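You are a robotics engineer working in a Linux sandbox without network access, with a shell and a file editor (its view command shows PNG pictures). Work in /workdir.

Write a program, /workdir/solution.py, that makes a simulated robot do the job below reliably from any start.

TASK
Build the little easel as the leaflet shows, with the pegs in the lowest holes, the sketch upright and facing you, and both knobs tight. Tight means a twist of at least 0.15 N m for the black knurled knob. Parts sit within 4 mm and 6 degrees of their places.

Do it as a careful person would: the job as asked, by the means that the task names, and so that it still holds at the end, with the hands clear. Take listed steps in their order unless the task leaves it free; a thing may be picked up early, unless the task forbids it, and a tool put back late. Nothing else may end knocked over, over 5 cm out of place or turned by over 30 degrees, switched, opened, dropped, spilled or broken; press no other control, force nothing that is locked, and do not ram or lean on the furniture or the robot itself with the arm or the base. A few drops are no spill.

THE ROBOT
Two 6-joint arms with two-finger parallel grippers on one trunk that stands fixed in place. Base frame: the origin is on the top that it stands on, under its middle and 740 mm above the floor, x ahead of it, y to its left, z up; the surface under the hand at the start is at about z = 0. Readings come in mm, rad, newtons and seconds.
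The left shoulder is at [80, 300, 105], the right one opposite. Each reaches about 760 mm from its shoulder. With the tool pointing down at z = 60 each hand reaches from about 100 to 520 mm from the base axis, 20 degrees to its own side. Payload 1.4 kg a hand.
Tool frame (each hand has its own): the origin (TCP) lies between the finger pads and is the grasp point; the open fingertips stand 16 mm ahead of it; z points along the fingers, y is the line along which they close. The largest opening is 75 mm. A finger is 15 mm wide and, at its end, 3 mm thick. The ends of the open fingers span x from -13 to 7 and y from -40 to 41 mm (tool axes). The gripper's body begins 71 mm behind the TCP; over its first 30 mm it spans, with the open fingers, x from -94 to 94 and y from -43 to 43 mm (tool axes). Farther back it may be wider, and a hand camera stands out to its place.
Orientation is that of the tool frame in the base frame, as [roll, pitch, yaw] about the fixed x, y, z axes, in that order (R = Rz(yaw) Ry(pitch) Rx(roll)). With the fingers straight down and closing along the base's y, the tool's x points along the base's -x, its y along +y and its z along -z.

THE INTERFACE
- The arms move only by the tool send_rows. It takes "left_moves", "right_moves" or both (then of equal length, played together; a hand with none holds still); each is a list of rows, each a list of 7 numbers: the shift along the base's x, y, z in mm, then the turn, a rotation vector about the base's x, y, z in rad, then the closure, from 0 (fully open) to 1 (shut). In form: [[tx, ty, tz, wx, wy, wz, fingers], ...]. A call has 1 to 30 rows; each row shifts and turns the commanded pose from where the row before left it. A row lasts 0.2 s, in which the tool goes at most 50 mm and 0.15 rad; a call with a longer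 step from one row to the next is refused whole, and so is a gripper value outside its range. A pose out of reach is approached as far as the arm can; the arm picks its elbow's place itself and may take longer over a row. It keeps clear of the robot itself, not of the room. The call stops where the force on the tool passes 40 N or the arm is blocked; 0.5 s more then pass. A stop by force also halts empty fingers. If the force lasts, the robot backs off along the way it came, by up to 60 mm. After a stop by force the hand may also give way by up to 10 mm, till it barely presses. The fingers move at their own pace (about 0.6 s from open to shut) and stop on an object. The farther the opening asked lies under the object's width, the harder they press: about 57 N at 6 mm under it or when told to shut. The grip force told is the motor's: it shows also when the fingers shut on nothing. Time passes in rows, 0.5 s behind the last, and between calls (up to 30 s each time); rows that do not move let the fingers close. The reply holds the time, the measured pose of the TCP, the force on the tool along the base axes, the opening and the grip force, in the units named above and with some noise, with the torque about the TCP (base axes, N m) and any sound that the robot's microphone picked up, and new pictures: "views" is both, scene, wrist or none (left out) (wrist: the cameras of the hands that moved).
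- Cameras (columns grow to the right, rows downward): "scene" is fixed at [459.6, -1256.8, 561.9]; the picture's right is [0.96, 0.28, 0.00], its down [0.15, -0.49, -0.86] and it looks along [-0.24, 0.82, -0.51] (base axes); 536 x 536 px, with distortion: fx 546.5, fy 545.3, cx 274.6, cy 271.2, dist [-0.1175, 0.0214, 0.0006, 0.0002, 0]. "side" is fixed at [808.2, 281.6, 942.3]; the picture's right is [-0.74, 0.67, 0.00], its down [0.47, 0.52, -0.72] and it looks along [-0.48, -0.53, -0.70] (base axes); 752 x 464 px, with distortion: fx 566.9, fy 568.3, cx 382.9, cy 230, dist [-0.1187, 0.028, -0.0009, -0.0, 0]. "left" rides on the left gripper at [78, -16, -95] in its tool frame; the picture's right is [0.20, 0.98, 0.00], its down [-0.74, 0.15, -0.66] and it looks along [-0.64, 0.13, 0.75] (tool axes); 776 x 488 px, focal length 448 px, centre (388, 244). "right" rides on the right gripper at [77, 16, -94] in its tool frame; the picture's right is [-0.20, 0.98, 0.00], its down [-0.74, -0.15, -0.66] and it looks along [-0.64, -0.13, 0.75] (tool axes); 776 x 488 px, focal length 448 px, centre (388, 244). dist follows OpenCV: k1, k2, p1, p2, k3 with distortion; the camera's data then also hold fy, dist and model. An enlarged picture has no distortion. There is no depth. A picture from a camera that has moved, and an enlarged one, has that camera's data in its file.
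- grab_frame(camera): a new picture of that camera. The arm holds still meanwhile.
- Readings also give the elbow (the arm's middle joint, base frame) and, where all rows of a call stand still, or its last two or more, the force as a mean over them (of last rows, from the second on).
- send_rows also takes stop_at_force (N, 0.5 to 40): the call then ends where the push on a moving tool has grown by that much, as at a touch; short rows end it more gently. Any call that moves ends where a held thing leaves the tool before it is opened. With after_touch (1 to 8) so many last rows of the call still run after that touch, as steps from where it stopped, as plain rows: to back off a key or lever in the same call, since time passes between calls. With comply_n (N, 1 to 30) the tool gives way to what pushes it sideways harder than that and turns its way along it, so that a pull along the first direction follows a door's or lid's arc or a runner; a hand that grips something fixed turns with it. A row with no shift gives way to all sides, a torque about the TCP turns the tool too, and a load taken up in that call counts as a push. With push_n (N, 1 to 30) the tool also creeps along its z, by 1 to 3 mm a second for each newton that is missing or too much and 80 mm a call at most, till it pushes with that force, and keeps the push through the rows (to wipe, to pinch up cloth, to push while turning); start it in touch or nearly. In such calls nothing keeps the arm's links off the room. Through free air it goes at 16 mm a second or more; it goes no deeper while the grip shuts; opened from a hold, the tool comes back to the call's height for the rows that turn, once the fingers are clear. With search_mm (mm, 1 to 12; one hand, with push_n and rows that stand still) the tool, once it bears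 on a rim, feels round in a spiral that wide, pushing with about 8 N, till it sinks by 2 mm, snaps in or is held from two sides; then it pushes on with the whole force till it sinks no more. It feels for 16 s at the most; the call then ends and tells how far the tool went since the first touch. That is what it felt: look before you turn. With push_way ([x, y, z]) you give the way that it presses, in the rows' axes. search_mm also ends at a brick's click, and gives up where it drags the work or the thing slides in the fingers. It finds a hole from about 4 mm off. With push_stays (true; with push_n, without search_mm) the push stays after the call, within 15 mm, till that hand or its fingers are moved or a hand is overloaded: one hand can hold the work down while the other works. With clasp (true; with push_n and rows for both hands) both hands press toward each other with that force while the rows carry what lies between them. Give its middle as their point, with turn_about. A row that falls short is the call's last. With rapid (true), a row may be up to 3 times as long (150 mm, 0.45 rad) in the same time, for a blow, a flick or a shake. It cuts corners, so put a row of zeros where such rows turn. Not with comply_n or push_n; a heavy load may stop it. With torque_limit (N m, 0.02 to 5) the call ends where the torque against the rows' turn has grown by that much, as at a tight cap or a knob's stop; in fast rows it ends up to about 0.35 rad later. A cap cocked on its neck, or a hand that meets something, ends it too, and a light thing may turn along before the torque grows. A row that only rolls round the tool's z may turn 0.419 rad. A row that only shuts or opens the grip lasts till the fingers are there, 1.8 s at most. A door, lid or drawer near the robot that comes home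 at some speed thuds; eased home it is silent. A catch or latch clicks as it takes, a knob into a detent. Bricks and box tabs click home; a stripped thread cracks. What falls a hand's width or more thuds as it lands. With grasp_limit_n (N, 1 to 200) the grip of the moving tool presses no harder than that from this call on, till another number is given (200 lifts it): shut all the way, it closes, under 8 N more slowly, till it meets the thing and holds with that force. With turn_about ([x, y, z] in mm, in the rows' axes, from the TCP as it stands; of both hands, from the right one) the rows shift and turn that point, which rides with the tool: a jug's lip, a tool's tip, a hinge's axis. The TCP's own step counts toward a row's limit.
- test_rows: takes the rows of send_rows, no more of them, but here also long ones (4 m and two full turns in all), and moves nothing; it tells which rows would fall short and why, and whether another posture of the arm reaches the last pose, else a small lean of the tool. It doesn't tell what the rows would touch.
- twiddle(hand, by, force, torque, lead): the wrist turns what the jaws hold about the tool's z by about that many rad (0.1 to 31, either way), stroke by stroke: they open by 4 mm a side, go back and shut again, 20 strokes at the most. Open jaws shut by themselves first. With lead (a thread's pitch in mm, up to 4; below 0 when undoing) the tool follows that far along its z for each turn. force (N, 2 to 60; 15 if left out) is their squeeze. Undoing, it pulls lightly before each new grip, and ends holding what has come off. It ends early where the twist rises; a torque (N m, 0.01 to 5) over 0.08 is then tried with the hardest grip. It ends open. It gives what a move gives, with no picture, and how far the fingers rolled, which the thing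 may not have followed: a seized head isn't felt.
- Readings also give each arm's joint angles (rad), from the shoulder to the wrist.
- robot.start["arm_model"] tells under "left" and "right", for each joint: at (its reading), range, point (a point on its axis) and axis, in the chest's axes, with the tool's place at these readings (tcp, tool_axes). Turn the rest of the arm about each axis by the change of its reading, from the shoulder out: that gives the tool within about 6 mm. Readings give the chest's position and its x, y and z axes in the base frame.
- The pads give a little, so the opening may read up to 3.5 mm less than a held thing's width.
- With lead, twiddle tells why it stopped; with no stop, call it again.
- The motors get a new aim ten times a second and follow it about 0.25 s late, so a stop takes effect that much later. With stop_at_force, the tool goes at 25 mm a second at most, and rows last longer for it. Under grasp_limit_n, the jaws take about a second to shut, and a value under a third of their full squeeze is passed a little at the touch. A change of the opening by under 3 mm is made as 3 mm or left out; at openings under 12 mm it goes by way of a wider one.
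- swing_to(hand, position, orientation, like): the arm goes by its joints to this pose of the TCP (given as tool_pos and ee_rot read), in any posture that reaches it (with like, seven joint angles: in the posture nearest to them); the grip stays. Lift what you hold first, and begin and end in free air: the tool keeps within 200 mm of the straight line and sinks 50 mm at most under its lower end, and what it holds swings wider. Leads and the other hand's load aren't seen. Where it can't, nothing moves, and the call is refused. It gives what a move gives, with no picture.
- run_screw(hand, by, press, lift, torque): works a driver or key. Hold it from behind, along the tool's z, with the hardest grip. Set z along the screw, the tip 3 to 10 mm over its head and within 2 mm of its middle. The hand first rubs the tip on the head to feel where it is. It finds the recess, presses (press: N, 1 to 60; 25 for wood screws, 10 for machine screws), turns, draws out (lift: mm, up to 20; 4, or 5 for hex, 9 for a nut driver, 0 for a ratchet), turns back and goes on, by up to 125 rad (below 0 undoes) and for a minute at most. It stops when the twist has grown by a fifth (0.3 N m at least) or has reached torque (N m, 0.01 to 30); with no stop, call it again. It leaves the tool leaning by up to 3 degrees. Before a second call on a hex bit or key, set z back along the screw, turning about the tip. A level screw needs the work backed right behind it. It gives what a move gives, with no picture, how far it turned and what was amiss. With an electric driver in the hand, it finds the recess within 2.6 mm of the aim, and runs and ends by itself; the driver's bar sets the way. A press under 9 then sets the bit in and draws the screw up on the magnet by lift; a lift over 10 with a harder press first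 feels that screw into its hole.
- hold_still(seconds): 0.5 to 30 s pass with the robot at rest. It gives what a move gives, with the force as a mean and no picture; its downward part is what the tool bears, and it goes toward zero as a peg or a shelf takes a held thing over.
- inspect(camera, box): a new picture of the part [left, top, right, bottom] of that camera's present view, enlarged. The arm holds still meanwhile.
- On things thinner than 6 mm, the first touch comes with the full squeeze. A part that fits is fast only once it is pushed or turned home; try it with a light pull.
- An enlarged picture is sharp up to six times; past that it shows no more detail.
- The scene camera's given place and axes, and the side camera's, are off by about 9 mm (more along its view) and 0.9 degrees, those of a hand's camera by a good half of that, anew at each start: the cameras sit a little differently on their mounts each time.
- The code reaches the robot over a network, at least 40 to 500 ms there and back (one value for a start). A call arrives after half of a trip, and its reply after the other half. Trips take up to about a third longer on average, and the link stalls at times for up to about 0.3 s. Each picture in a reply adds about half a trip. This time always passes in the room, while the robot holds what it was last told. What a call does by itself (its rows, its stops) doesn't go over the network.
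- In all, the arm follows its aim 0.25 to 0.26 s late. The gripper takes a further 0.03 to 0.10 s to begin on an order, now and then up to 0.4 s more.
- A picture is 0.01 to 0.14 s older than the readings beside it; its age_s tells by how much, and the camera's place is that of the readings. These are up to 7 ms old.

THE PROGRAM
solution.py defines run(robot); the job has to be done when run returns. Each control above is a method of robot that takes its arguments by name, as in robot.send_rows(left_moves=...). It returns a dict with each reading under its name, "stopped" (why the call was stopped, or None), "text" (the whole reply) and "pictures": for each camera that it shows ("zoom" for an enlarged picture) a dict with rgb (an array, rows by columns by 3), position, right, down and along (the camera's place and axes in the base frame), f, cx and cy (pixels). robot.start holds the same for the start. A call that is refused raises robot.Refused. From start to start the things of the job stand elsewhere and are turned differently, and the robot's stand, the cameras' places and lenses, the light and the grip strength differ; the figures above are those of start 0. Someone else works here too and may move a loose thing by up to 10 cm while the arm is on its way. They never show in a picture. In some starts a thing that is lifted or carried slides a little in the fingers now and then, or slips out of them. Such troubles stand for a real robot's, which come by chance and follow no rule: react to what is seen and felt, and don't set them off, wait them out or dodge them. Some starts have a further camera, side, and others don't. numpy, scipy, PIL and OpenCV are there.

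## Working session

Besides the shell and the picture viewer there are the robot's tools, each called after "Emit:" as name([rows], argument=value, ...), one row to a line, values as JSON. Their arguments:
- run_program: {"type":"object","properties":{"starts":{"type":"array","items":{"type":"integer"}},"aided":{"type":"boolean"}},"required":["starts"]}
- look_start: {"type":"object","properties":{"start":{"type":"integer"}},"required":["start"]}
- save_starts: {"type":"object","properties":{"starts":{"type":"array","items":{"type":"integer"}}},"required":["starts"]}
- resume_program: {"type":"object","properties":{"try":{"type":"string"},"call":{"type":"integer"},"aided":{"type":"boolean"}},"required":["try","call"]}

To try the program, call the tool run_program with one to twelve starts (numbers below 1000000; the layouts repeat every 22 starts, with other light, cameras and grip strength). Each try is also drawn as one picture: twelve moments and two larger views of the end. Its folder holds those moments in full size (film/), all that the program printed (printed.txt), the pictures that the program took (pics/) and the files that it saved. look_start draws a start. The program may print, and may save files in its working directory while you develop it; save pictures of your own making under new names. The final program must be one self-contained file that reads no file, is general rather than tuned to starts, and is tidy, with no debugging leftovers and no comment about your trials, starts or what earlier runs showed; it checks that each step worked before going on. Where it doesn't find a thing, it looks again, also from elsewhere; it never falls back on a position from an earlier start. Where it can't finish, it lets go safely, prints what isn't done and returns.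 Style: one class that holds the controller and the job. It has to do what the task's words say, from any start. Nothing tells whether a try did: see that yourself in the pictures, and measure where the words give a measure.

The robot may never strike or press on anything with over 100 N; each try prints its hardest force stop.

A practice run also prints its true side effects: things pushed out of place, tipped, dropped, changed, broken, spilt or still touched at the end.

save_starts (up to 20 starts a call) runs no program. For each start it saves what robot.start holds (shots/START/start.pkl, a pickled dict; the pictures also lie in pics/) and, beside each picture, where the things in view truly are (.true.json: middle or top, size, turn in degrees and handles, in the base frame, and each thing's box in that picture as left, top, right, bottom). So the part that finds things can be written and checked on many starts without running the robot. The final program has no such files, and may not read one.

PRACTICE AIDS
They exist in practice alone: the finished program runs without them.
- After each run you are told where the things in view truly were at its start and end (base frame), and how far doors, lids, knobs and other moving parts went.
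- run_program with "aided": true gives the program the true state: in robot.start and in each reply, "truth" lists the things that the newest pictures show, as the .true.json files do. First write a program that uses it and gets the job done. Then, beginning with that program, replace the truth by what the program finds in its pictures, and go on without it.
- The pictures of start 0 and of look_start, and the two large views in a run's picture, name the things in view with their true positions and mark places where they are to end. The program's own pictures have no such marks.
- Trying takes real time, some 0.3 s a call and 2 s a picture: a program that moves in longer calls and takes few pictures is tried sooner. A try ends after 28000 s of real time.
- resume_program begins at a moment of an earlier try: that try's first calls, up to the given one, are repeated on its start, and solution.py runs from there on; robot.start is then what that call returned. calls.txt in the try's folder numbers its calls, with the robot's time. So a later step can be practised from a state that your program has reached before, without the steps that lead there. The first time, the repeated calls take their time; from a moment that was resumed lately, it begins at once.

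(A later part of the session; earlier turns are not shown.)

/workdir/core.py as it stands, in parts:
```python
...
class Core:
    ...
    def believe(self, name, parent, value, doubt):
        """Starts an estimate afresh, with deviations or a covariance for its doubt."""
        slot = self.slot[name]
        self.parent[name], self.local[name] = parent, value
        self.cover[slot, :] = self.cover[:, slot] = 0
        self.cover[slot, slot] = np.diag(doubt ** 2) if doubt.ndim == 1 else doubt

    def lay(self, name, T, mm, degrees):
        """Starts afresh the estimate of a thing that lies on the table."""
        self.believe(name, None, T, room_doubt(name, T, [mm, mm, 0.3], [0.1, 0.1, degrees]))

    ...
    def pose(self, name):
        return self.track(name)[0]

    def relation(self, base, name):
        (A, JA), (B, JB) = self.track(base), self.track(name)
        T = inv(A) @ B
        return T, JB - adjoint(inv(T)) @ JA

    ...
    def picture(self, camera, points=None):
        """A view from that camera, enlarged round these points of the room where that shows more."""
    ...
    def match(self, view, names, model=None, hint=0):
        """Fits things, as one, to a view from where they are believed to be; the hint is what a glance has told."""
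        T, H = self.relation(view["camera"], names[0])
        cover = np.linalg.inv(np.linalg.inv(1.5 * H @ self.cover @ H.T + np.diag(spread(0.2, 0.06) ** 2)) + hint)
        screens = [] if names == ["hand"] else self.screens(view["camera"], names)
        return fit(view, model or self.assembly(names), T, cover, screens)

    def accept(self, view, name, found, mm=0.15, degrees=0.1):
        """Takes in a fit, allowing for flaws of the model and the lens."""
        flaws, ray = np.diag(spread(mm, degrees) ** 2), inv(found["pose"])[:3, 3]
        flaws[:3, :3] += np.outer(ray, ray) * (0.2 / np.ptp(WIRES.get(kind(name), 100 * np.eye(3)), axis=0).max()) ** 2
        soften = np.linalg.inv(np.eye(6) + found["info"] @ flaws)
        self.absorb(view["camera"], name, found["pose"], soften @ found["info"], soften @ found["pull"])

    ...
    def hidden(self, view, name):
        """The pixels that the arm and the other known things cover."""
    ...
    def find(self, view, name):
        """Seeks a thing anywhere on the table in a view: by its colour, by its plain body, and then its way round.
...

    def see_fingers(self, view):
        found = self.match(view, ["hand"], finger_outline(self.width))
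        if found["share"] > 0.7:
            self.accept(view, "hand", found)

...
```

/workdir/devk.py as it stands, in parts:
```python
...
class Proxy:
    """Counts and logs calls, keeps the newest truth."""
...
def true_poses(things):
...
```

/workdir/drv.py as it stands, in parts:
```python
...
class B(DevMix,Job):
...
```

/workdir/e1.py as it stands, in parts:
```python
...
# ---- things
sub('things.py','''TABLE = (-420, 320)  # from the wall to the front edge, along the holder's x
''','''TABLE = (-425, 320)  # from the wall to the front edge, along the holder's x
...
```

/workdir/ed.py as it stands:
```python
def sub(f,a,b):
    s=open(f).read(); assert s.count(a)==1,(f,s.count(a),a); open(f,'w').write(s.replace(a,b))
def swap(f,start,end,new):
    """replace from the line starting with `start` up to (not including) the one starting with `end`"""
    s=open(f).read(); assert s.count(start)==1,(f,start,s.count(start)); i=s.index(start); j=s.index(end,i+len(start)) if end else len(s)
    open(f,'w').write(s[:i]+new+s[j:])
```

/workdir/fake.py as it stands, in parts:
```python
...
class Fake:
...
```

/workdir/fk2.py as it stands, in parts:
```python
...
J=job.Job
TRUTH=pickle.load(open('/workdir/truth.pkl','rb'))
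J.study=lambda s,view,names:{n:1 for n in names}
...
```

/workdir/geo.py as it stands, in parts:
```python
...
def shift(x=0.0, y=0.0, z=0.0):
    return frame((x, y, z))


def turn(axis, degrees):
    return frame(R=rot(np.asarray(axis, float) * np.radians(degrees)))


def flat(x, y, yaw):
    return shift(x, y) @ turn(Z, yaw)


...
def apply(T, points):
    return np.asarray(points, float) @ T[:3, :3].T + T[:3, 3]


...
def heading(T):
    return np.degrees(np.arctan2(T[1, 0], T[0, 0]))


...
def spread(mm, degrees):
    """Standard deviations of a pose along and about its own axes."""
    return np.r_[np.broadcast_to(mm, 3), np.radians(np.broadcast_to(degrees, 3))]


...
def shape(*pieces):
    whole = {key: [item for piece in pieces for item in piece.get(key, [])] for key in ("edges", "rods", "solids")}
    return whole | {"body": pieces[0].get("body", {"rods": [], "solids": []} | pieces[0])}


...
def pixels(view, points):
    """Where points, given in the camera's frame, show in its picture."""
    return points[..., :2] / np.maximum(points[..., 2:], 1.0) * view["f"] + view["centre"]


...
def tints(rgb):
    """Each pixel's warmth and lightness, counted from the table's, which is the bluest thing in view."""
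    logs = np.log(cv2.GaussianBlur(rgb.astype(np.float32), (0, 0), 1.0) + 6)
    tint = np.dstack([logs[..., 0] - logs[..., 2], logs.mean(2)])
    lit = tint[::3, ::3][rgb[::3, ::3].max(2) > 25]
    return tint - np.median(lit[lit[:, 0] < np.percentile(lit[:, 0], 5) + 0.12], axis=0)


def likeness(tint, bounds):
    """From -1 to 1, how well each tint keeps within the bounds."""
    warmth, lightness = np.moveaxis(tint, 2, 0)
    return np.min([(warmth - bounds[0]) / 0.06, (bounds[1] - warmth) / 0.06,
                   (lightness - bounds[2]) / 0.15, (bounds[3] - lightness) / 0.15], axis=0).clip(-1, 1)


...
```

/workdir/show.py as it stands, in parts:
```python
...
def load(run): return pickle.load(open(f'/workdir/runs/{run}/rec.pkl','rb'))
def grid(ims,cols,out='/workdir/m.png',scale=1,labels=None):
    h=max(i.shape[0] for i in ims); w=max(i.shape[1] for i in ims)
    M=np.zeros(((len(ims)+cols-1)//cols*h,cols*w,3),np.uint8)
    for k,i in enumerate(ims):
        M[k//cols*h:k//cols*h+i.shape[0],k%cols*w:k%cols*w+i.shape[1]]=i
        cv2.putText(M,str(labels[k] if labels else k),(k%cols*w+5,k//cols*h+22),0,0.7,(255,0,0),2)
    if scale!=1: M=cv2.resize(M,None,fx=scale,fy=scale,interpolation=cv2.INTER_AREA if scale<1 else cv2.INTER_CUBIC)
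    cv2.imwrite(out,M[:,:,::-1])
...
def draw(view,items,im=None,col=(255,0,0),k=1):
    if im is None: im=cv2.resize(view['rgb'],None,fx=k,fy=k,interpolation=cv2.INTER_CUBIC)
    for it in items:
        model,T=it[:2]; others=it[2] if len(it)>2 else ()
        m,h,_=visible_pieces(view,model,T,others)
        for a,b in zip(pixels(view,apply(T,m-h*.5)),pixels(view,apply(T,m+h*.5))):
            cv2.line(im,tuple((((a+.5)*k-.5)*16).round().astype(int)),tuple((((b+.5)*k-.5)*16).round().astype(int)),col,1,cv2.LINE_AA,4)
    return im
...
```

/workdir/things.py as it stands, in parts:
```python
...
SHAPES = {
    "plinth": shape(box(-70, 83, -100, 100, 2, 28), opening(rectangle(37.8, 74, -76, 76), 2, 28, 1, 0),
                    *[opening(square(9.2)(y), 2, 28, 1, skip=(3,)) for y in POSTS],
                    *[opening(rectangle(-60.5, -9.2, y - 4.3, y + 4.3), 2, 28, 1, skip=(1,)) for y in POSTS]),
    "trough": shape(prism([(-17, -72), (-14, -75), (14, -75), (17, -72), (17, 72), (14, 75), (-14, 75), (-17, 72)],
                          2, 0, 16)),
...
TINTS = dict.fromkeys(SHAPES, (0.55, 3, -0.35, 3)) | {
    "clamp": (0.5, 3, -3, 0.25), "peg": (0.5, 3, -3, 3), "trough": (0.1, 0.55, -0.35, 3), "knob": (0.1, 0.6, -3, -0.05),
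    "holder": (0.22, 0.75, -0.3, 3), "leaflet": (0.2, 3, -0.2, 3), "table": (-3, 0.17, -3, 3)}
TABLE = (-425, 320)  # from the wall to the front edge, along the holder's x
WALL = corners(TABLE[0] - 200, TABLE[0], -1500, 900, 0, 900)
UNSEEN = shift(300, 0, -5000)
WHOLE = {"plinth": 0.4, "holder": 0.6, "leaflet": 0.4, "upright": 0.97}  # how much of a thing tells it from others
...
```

View /workdir/m.png

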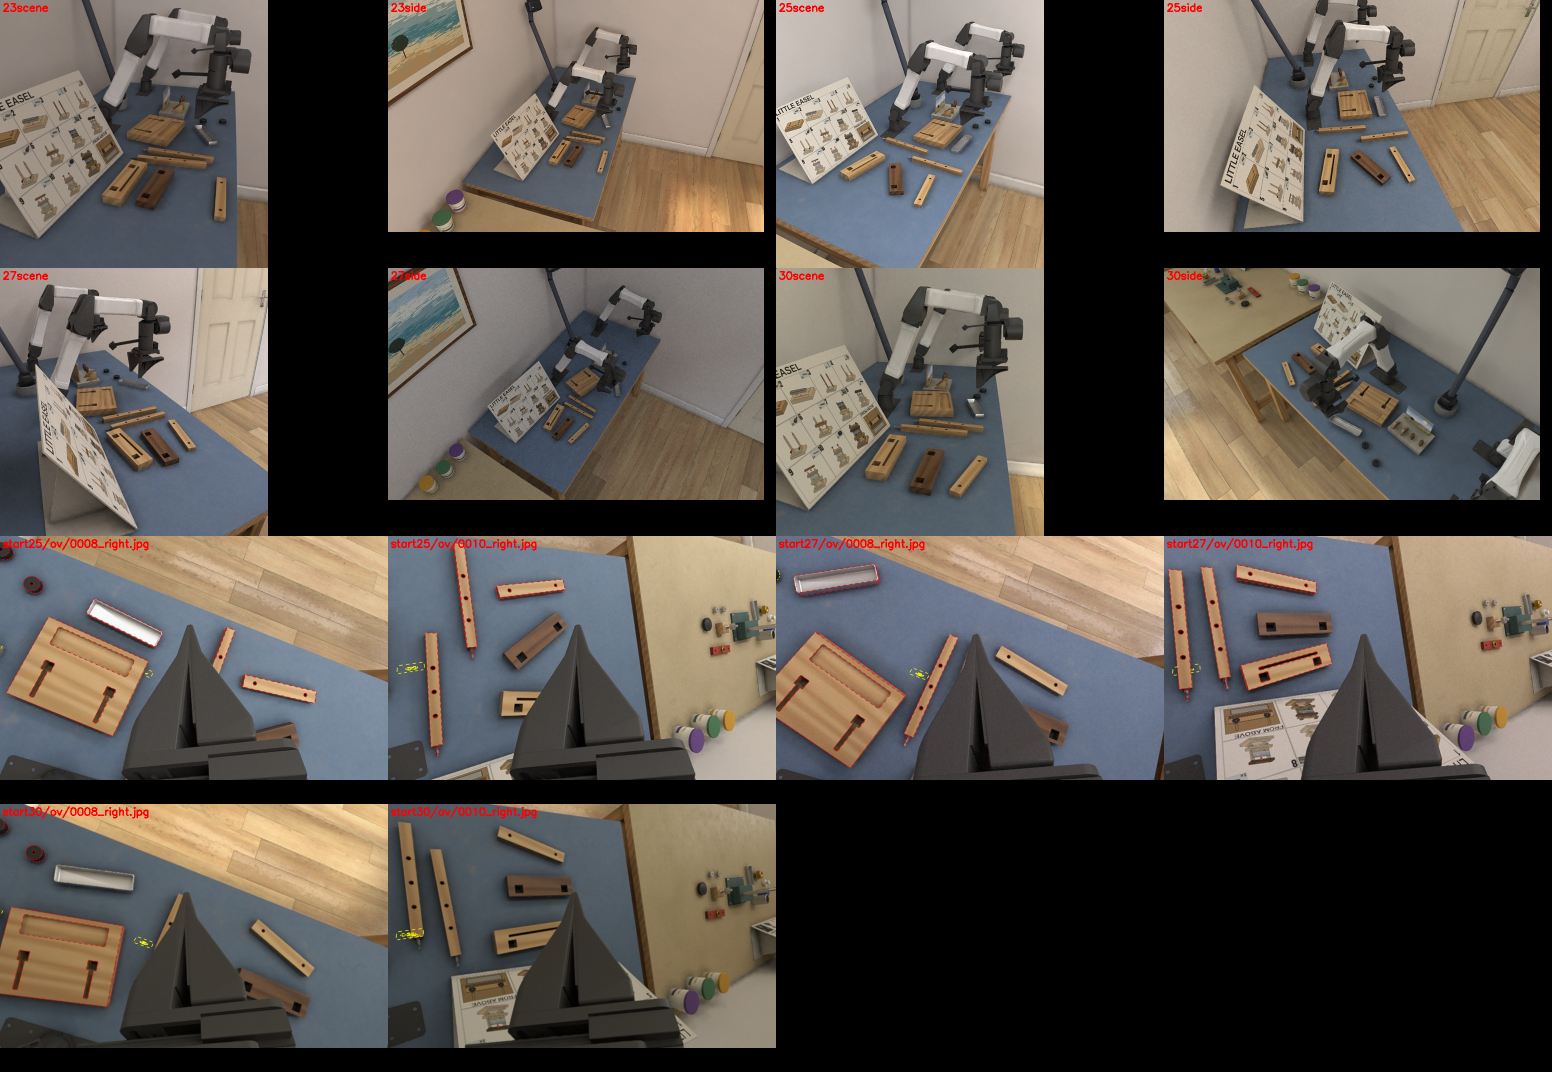

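```bash
cd /workdir; python3 - <<'EOF'
from ed import sub,swap
sub('things.py','UNSEEN = shift(300, 0, -5000)','UNSEEN = shift(z=-1e5)')
EOF
cat > t_leaf.py <<'EOF'
import sys; ks=[int(a) for a in sys.argv[1:]]; sys.argv=sys.argv[:1]
from fake import *
import drv
from job import *
from show import *
os.makedirs('/tmp/fk',exist_ok=True); os.chdir('/tmp/fk')
TRUTH=pickle.load(open('/workdir/truth.pkl','rb')); ims=[];lab=[]
for k in ks:
    out=[]
    for c in ('scene','side'):
        f=Fake(k); b=drv.B(Proxy(f)); L=[]; b.log=lambda *a:L.append(a); b.trace=lambda *a:None
        if c not in b.fixed: continue
        b.believe('holder',None,true_poses(TRUTH[k%22])['holder'],spread([3,3,.3],[.1,.1,2])); b.lost.pop('holder')
        v=b.picture(c); t=time.time(); ok=b.find(v,'leaflet'); T=b.pose('leaflet')
        out.append(f"{c} {ok} {T[:2,3].round()} {heading(T):.0f} "+' '.join(f'{a[0].strip()[0]}{a[-2]}/{a[-1]}' for a in L if 'wider' not in a[0]))
        ims.append(draw(v,[(SHAPES['leaflet'],b.relation(c,'leaflet')[0])])); lab.append(f'{k}{c}')
    print(k,' | '.join(out),flush=True)
ims=[cv2.dilate(i,None,iterations=0) for i in ims]
grid(ims[:30],6,scale=.36,labels=lab)
EOF
timeout 500 python3 t_leaf.py $(seq 0 21)
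```

```text
0 scene True [   9. -715.] 0 g0.46000000834465027/0.85 g0.44999998807907104/1.0 g0.4399999976158142/0.73 b0.77/57 w[0.57 1.  ]/0.85 | side False [0. 0.] 0 g0.3400000035762787/0.84 g0.3400000035762787/0.44 g0.3199999928474426/0.52 b0.38/16 b0.24/33 b0.33/27
1 scene True [  54. -630.] -8 g0.46000000834465027/0.69 g0.4300000071525574/0.87 g0.41999998688697815/0.65 b1.0/58 w[0.27 1.  ]/0.69 | side True [  56. -635.] -6 g0.44999998807907104/0.97 g0.4399999976158142/0.89 g0.4300000071525574/0.91 b1.0/54 w[0.33 1.  ]/0.97
2 scene True [ -10. -639.] 3 g0.46000000834465027/0.78 g0.3799999952316284/0.66 g0.3799999952316284/1.0 b0.8/54 w[0.4 1. ]/0.78 | side True [  -9. -653.] 3 g0.47999998927116394/1.0 g0.4399999976158142/1.0 g0.3799999952316284/1.0 b1.0/51 w[0.45 1.  ]/1.0
3 scene False [0. 0.] 0 g0.41999998688697815/0.78 g0.4099999964237213/0.96 g0.4000000059604645/0.88 b0.59/46 b0.8/51 w[0.32 0.78]/0.96 b0.32/53 | side True [ -81. -599.] -4 g0.4699999988079071/1.0 g0.4000000059604645/1.0 g0.4000000059604645/1.0 b1.0/36 w[0.29 1.  ]/1.0
4 scene False [0. 0.] 0 g0.5099999904632568/0.9 g0.4699999988079071/0.91 g0.4300000071525574/0.86 b0.37/30 b0.39/36 b0.3/37 | side True [ 307. -576.] 44 g0.47999998927116394/0.95 g0.44999998807907104/1.0 g0.41999998688697815/1.0 b0.28/32 b0.98/52 w[0.37 0.98]/1.0
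5 scene False [0. 0.] 0 g0.4399999976158142/0.86 g0.3700000047683716/0.82 g0.3700000047683716/0.71 b0.72/57 w[0.12 0.7 ]/0.86 b0.45/40 b0.65/51 w[0.42 0.78]/0.71 | side False [0. 0.] 0 g0.3700000047683716/0.69 g0.3700000047683716/0.7 g0.36000001430511475/0.52 b0.24/42 b0.26/39 b0.33/36
6 scene False [0. 0.] 0 g0.4300000071525574/0.99 g0.4300000071525574/0.92 g0.4000000059604645/0.91 b0.38/48 b0.54/48 b0.44/50 | side False [0. 0.] 0 g0.36000001430511475/0.72 g0.3499999940395355/0.97 g0.3499999940395355/0.91 b0.38/29 b0.54/13 b0.38/13
7 scene True [  38. -652.] 3 g0.44999998807907104/0.73 g0.38999998569488525/0.68 g0.38999998569488525/0.87 b0.79/53 w[0.4 1. ]/0.73 | side True [  75. -677.] 4 g0.5099999904632568/1.0 g0.46000000834465027/1.0 g0.46000000834465027/1.0 b1.0/49 w[0.5 1. ]/1.0
8 scene False [0. 0.] 0 g0.46000000834465027/0.7 g0.4099999964237213/1.0 g0.4099999964237213/0.7 b0.44/34 b0.57/30 b0.38/26 | side False [0. 0.] 0 g0.4099999964237213/0.68 g0.3700000047683716/0.59 g0.36000001430511475/0.86 b0.41/41 b0.21/38 b0.65/26 w[0.56 0.72]/0.86
9 scene True [ -49. -681.] -18 g0.46000000834465027/0.75 g0.38999998569488525/0.89 g0.3799999952316284/0.92 b1.0/62 w[0.62 1.  ]/0.75 | side True [ -28. -676.] -19 g0.5/1.0 g0.49000000953674316/1.0 g0.4399999976158142/0.97 b0.48/33 b0.94/53 w[0.57 1.  ]/1.0
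10 scene False [0. 0.] 0 g0.38999998569488525/0.93 g0.3700000047683716/1.0 g0.36000001430511475/0.9 b0.31/52 b0.45/42 b0.21/53 | side False [0. 0.] 0 g0.4300000071525574/0.75 g0.3700000047683716/0.75 g0.3499999940395355/0.71 b0.37/38 b0.65/26 w[0.73 0.64]/0.75 b0.67/21 w[0.27 0.73]/0.71
11 scene True [ -70. -640.] 4 g0.4699999988079071/0.81 g0.4099999964237213/0.72 g0.3799999952316284/1.0 b1.0/49 w[0.38 1.  ]/0.81 | side True [ -62. -645.] 4 g0.47999998927116394/1.0 g0.47999998927116394/1.0 g0.4300000071525574/1.0 b1.0/51 w[0.5 1. ]/1.0
12 scene False [0. 0.] 0 g0.4099999964237213/1.0 g0.3799999952316284/1.0 g0.3700000047683716/1.0 b0.58/31 b0.48/27 b0.32/34 | side True [ -62. -619.] 13 g0.44999998807907104/1.0 g0.4300000071525574/0.68 g0.4000000059604645/0.7 b1.0/68 w[0.38 1.  ]/1.0
13 scene False [0. 0.] 0 g0.47999998927116394/0.92 g0.4399999976158142/0.83 g0.41999998688697815/0.7 b0.62/47 w[0.13 0.64]/0.92 b0.34/35 b0.36/39 | side True [ -34. -705.] 10 g0.5099999904632568/1.0 g0.47999998927116394/1.0 g0.44999998807907104/1.0 b0.83/47 w[0.5  0.96]/1.0
14 scene False [0. 0.] 0 g0.44999998807907104/0.99 g0.4399999976158142/1.0 g0.4399999976158142/1.0 b0.35/49 b0.5/28 b0.82/45 w[0.25 0.8 ]/1.0 | side True [   8. -643.] 11 g0.4699999988079071/1.0 g0.41999998688697815/1.0 g0.4099999964237213/1.0 b0.98/48 w[0.33 0.98]/1.0
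15 scene True [  77. -628.] 0 g0.47999998927116394/0.65 g0.38999998569488525/0.71 g0.3700000047683716/0.78 b0.77/60 w[0.41 1.  ]/0.65 | side True [  73. -624.] 0 g0.5/0.97 g0.4300000071525574/1.0 g0.41999998688697815/0.98 b1.0/37 w[0.67 1.  ]/0.97
16 scene False [0. 0.] 0 g0.5799999833106995/0.8 g0.5699999928474426/0.96 g0.5199999809265137/0.92 b0.65/49 w[0.12 0.65]/0.8 b0.41/49 b0.62/50 w[0.28 0.6 ]/0.92 | side True [-152. -495.] -5 g0.5099999904632568/1.0 g0.4399999976158142/1.0 g0.4099999964237213/1.0 b1.0/49 w[0.3 1. ]/1.0
17 scene False [0. 0.] 0 g0.44999998807907104/0.78 g0.3700000047683716/0.84 g0.3499999940395355/0.85 b0.41/58 b0.44/25 b0.5/34 | side True [  19. -732.] 5 g0.4699999988079071/1.0 g0.44999998807907104/1.0 g0.41999998688697815/1.0 b1.0/61 w[0.39 1.  ]/1.0
18 scene True [ -63. -670.] -6 g0.46000000834465027/0.95 g0.41999998688697815/0.79 g0.4099999964237213/1.0 b1.0/53 w[0.28 1.  ]/0.95 | side True [ -59. -684.] -5 g0.5/1.0 g0.41999998688697815/1.0 g0.41999998688697815/1.0 b0.87/38 w[0.5 1. ]/1.0
19 scene False [0. 0.] 0 g0.46000000834465027/1.0 g0.44999998807907104/0.67 g0.4399999976158142/1.0 b0.35/40 b0.41/34 b0.41/41 | side False [0. 0.] 0 g0.5/0.56 g0.47999998927116394/0.64 g0.4699999988079071/0.62 b0.33/21 b0.41/32 b0.48/27
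20 scene True [ -34. -720.] -13 g0.49000000953674316/0.76 g0.4099999964237213/0.91 g0.4000000059604645/1.0 b0.75/60 w[0.19 1.  ]/0.76 | side False [0. 0.] 0 g0.3499999940395355/0.8 g0.3400000035762787/0.55 g0.33000001311302185/0.92 b0.46/26 b0.44/34 b0.64/28 w[0.38 0.66]/0.92
21 scene True [-120. -572.] 5 g0.4699999988079071/0.82 g0.4099999964237213/0.93 g0.38999998569488525/0.69 b0.73/49 w[0.11 0.73]/0.82 b1.0/51 w[0.08 1.  ]/0.93 | side True [-124. -588.] 5 g0.5/1.0 g0.44999998807907104/1.0 g0.4399999976158142/1.0 b1.0/49 w[0.37 1.  ]/1.0
```

```bash
cd /workdir; python3 - <<'EOF'
from ed import sub,swap
sub('core.py','''    def see_fingers(self, view):''','''    def find_leaflet(self, view):
        """Seeks the leaflet in a view: a light, printed board that stands on the table."""
        blank = cv2.morphologyEx(view["rgb"], cv2.MORPH_CLOSE, np.ones((7, 7), np.uint8))
        paper = likeness(tints(blank), TINTS["leaflet"]).clip(0) * ~self.hidden(view, "leaflet")
        ink = (cv2.blur(paper * (view["rgb"].sum(2) < 0.75 * blank.sum(2)), (21, 21)) / 0.05).clip(0, 1)
        shade = np.pad(paper * (1 + ink), 1)
        inside = [(u, v) for u in np.linspace(-0.96, 0.96, 9) for v in (0.03, 0.3, 0.6, 0.97)]
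        around = [(u, v) for u, v in inside if v in (0.03, 0.97)], [(u, v) for u, v in inside if abs(u) > 0.9]
        u, v = np.r_[inside, np.multiply(around[0], [1, 1.07]) - [0, 0.06], np.multiply(around[1], [1.09, 1])].T
        points = np.c_[96.5 - 151.5 * v, 210 * u, 265 * v.clip(0)]
        weights = np.where(np.arange(len(u)) < len(inside), 1 / len(inside), -1 / (len(u) - len(inside)))
        eye, places = inv(self.pose(view["camera"])), np.mgrid[TABLE[0]:200:10, -900:500:10, 0:1].reshape(3, -1).T
        holder, guesses = self.pose("holder"), []
        for yaw in range(-45, 46, 3):
            uv = pixels(view, apply(eye @ holder, places[:, None] + apply(turn(Z, yaw), points))) + 1.5
            scores = shade[tuple(uv.clip(0, np.subtract(shade.shape[::-1], 1)).astype(int).T[::-1])].T @ weights
            guesses.append((scores.max(), holder @ flat(*places[scores.argmax(), :2], yaw)))
        for score, T in sorted(guesses, key=lambda guess: -guess[0])[:4]:
            self.lay("leaflet", T, 15, 4)
            found = self.match(view, ["leaflet"])
            self.log("   leaflet", round(score, 2), round(found["share"], 2))
            if score > 0.6 and found["share"] > 0.85:
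                self.accept(view, "leaflet", found)
                return True
        self.lay("leaflet", UNSEEN, 1, 1)
        return False

    def see_fingers(self, view):''')
sub('t_leaf.py',"b.find(v,'leaflet')","b.find_leaflet(v)")
sub('t_leaf.py',"f'{a[0].strip()[0]}{a[-2]}/{a[-1]}'","f'{a[-2]:.2f}/{a[-1]:.2f}'")
sub('t_leaf.py',"{heading(T):.0f} ","{heading(T):.0f} t{time.time()-t:.1f} ")
EOF
timeout 500 python3 t_leaf.py $(seq 0 21)
```

```text
0 scene True [  10. -710.] 0 t2.0 1.03/1.00 | side False [0. 0.] 0 t2.1 0.62/0.20 0.62/0.25 0.59/0.33 0.58/0.41
1 scene True [  55. -620.] -8 t2.1 0.95/1.00 | side True [  55. -637.] -6 t2.1 1.11/1.00
2 scene True [ -10. -643.] 3 t2.2 0.96/1.00 | side True [ -13. -645.] 2 t2.1 1.03/1.00
3 scene True [-114. -609.] -3 t1.8 0.93/1.00 | side True [ -83. -581.] -4 t1.9 1.01/1.00
4 scene True [ 287. -593.] 45 t2.0 1.04/1.00 | side True [ 304. -576.] 44 t2.0 0.93/0.98
5 scene True [  50. -621.] -7 t2.1 0.90/1.00 | side False [0. 0.] 0 t2.1 0.72/0.22 0.65/0.56 0.64/0.56 0.63/0.48
6 scene True [  84. -664.] -12 t1.7 0.88/1.00 | side False [0. 0.] 0 t2.3 0.67/0.20 0.63/0.36 0.62/0.21 0.62/0.25
7 scene True [  39. -645.] 2 t2.1 0.90/1.00 | side True [  67. -679.] 4 t2.0 1.14/1.00
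8 scene True [  12. -639.] -9 t2.0 0.75/1.00 | side True [-112. -788.] -7 t2.1 0.71/0.96
9 scene True [ -48. -655.] -17 t1.9 1.03/0.98 | side True [ -28. -671.] -19 t2.2 1.03/1.00
10 scene False [0. 0.] 0 t2.3 0.72/0.71 0.65/0.68 0.65/0.66 0.62/0.70 | side True [  -8. -698.] -10 t2.4 0.79/1.00
11 scene True [ -75. -625.] 4 t2.5 0.90/1.00 | side True [ -65. -641.] 4 t2.5 1.02/1.00
12 scene False [0. 0.] 0 t2.7 0.71/0.74 0.69/0.41 0.67/0.81 0.66/0.74 | side True [ -62. -612.] 13 t2.7 0.94/1.00
13 scene True [ -36. -713.] 9 t2.3 1.09/1.00 | side True [ -33. -700.] 9 t2.2 1.04/1.00
14 scene True [ -12. -689.] 11 t2.6 0.95/0.96 | side True [  -1. -634.] 11 t2.1 1.10/0.96
15 scene True [  80. -618.] -0 t2.1 0.96/1.00 | side True [  67. -613.] 0 t2.0 1.04/1.00
16 scene True [-169. -520.] -4 t2.2 1.06/1.00 | side True [-142. -496.] -5 t1.9 0.95/1.00
17 scene True [  36. -728.] 3 t1.8 0.75/1.00 | side True [  12. -727.] 5 t2.1 0.99/1.00
18 scene True [ -64. -670.] -6 t2.1 1.01/1.00 | side True [ -58. -692.] -5 t2.2 1.10/1.00
19 scene False [0. 0.] 0 t2.6 0.84/0.65 0.84/0.59 0.82/0.71 0.78/0.71 | side True [ -32. -720.] 21 t1.8 1.05/1.00
20 scene True [ -35. -714.] -13 t1.9 1.01/1.00 | side True [ -50. -785.] -12 t2.2 0.80/0.96
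21 scene True [-120. -575.] 5 t2.1 1.01/1.00 | side True [-132. -583.] 5 t2.1 1.01/1.00
```

```bash
cd /workdir; sed -i "s/grid(ims\[:30\],6,scale=.36,labels=lab)/grid(ims[:30],4,scale=.52,labels=lab)/; s/ims.append(draw(v,\[(SHAPES\['leaflet'\],b.relation(c,'leaflet')\[0\])\]))/ims.append(cv2.polylines(v['rgb'].copy(),[pixels(v,apply(b.relation(c,'leaflet')[0],[[96.5,-210,0],[96.5,210,0],[-55,210,265],[-55,-210,265]])).astype('i4')],True,(255,0,0),2))/" t_leaf.py; timeout 500 python3 t_leaf.py 8 10 12 14 19 20 >/dev/null
```

```text
(no output)
```

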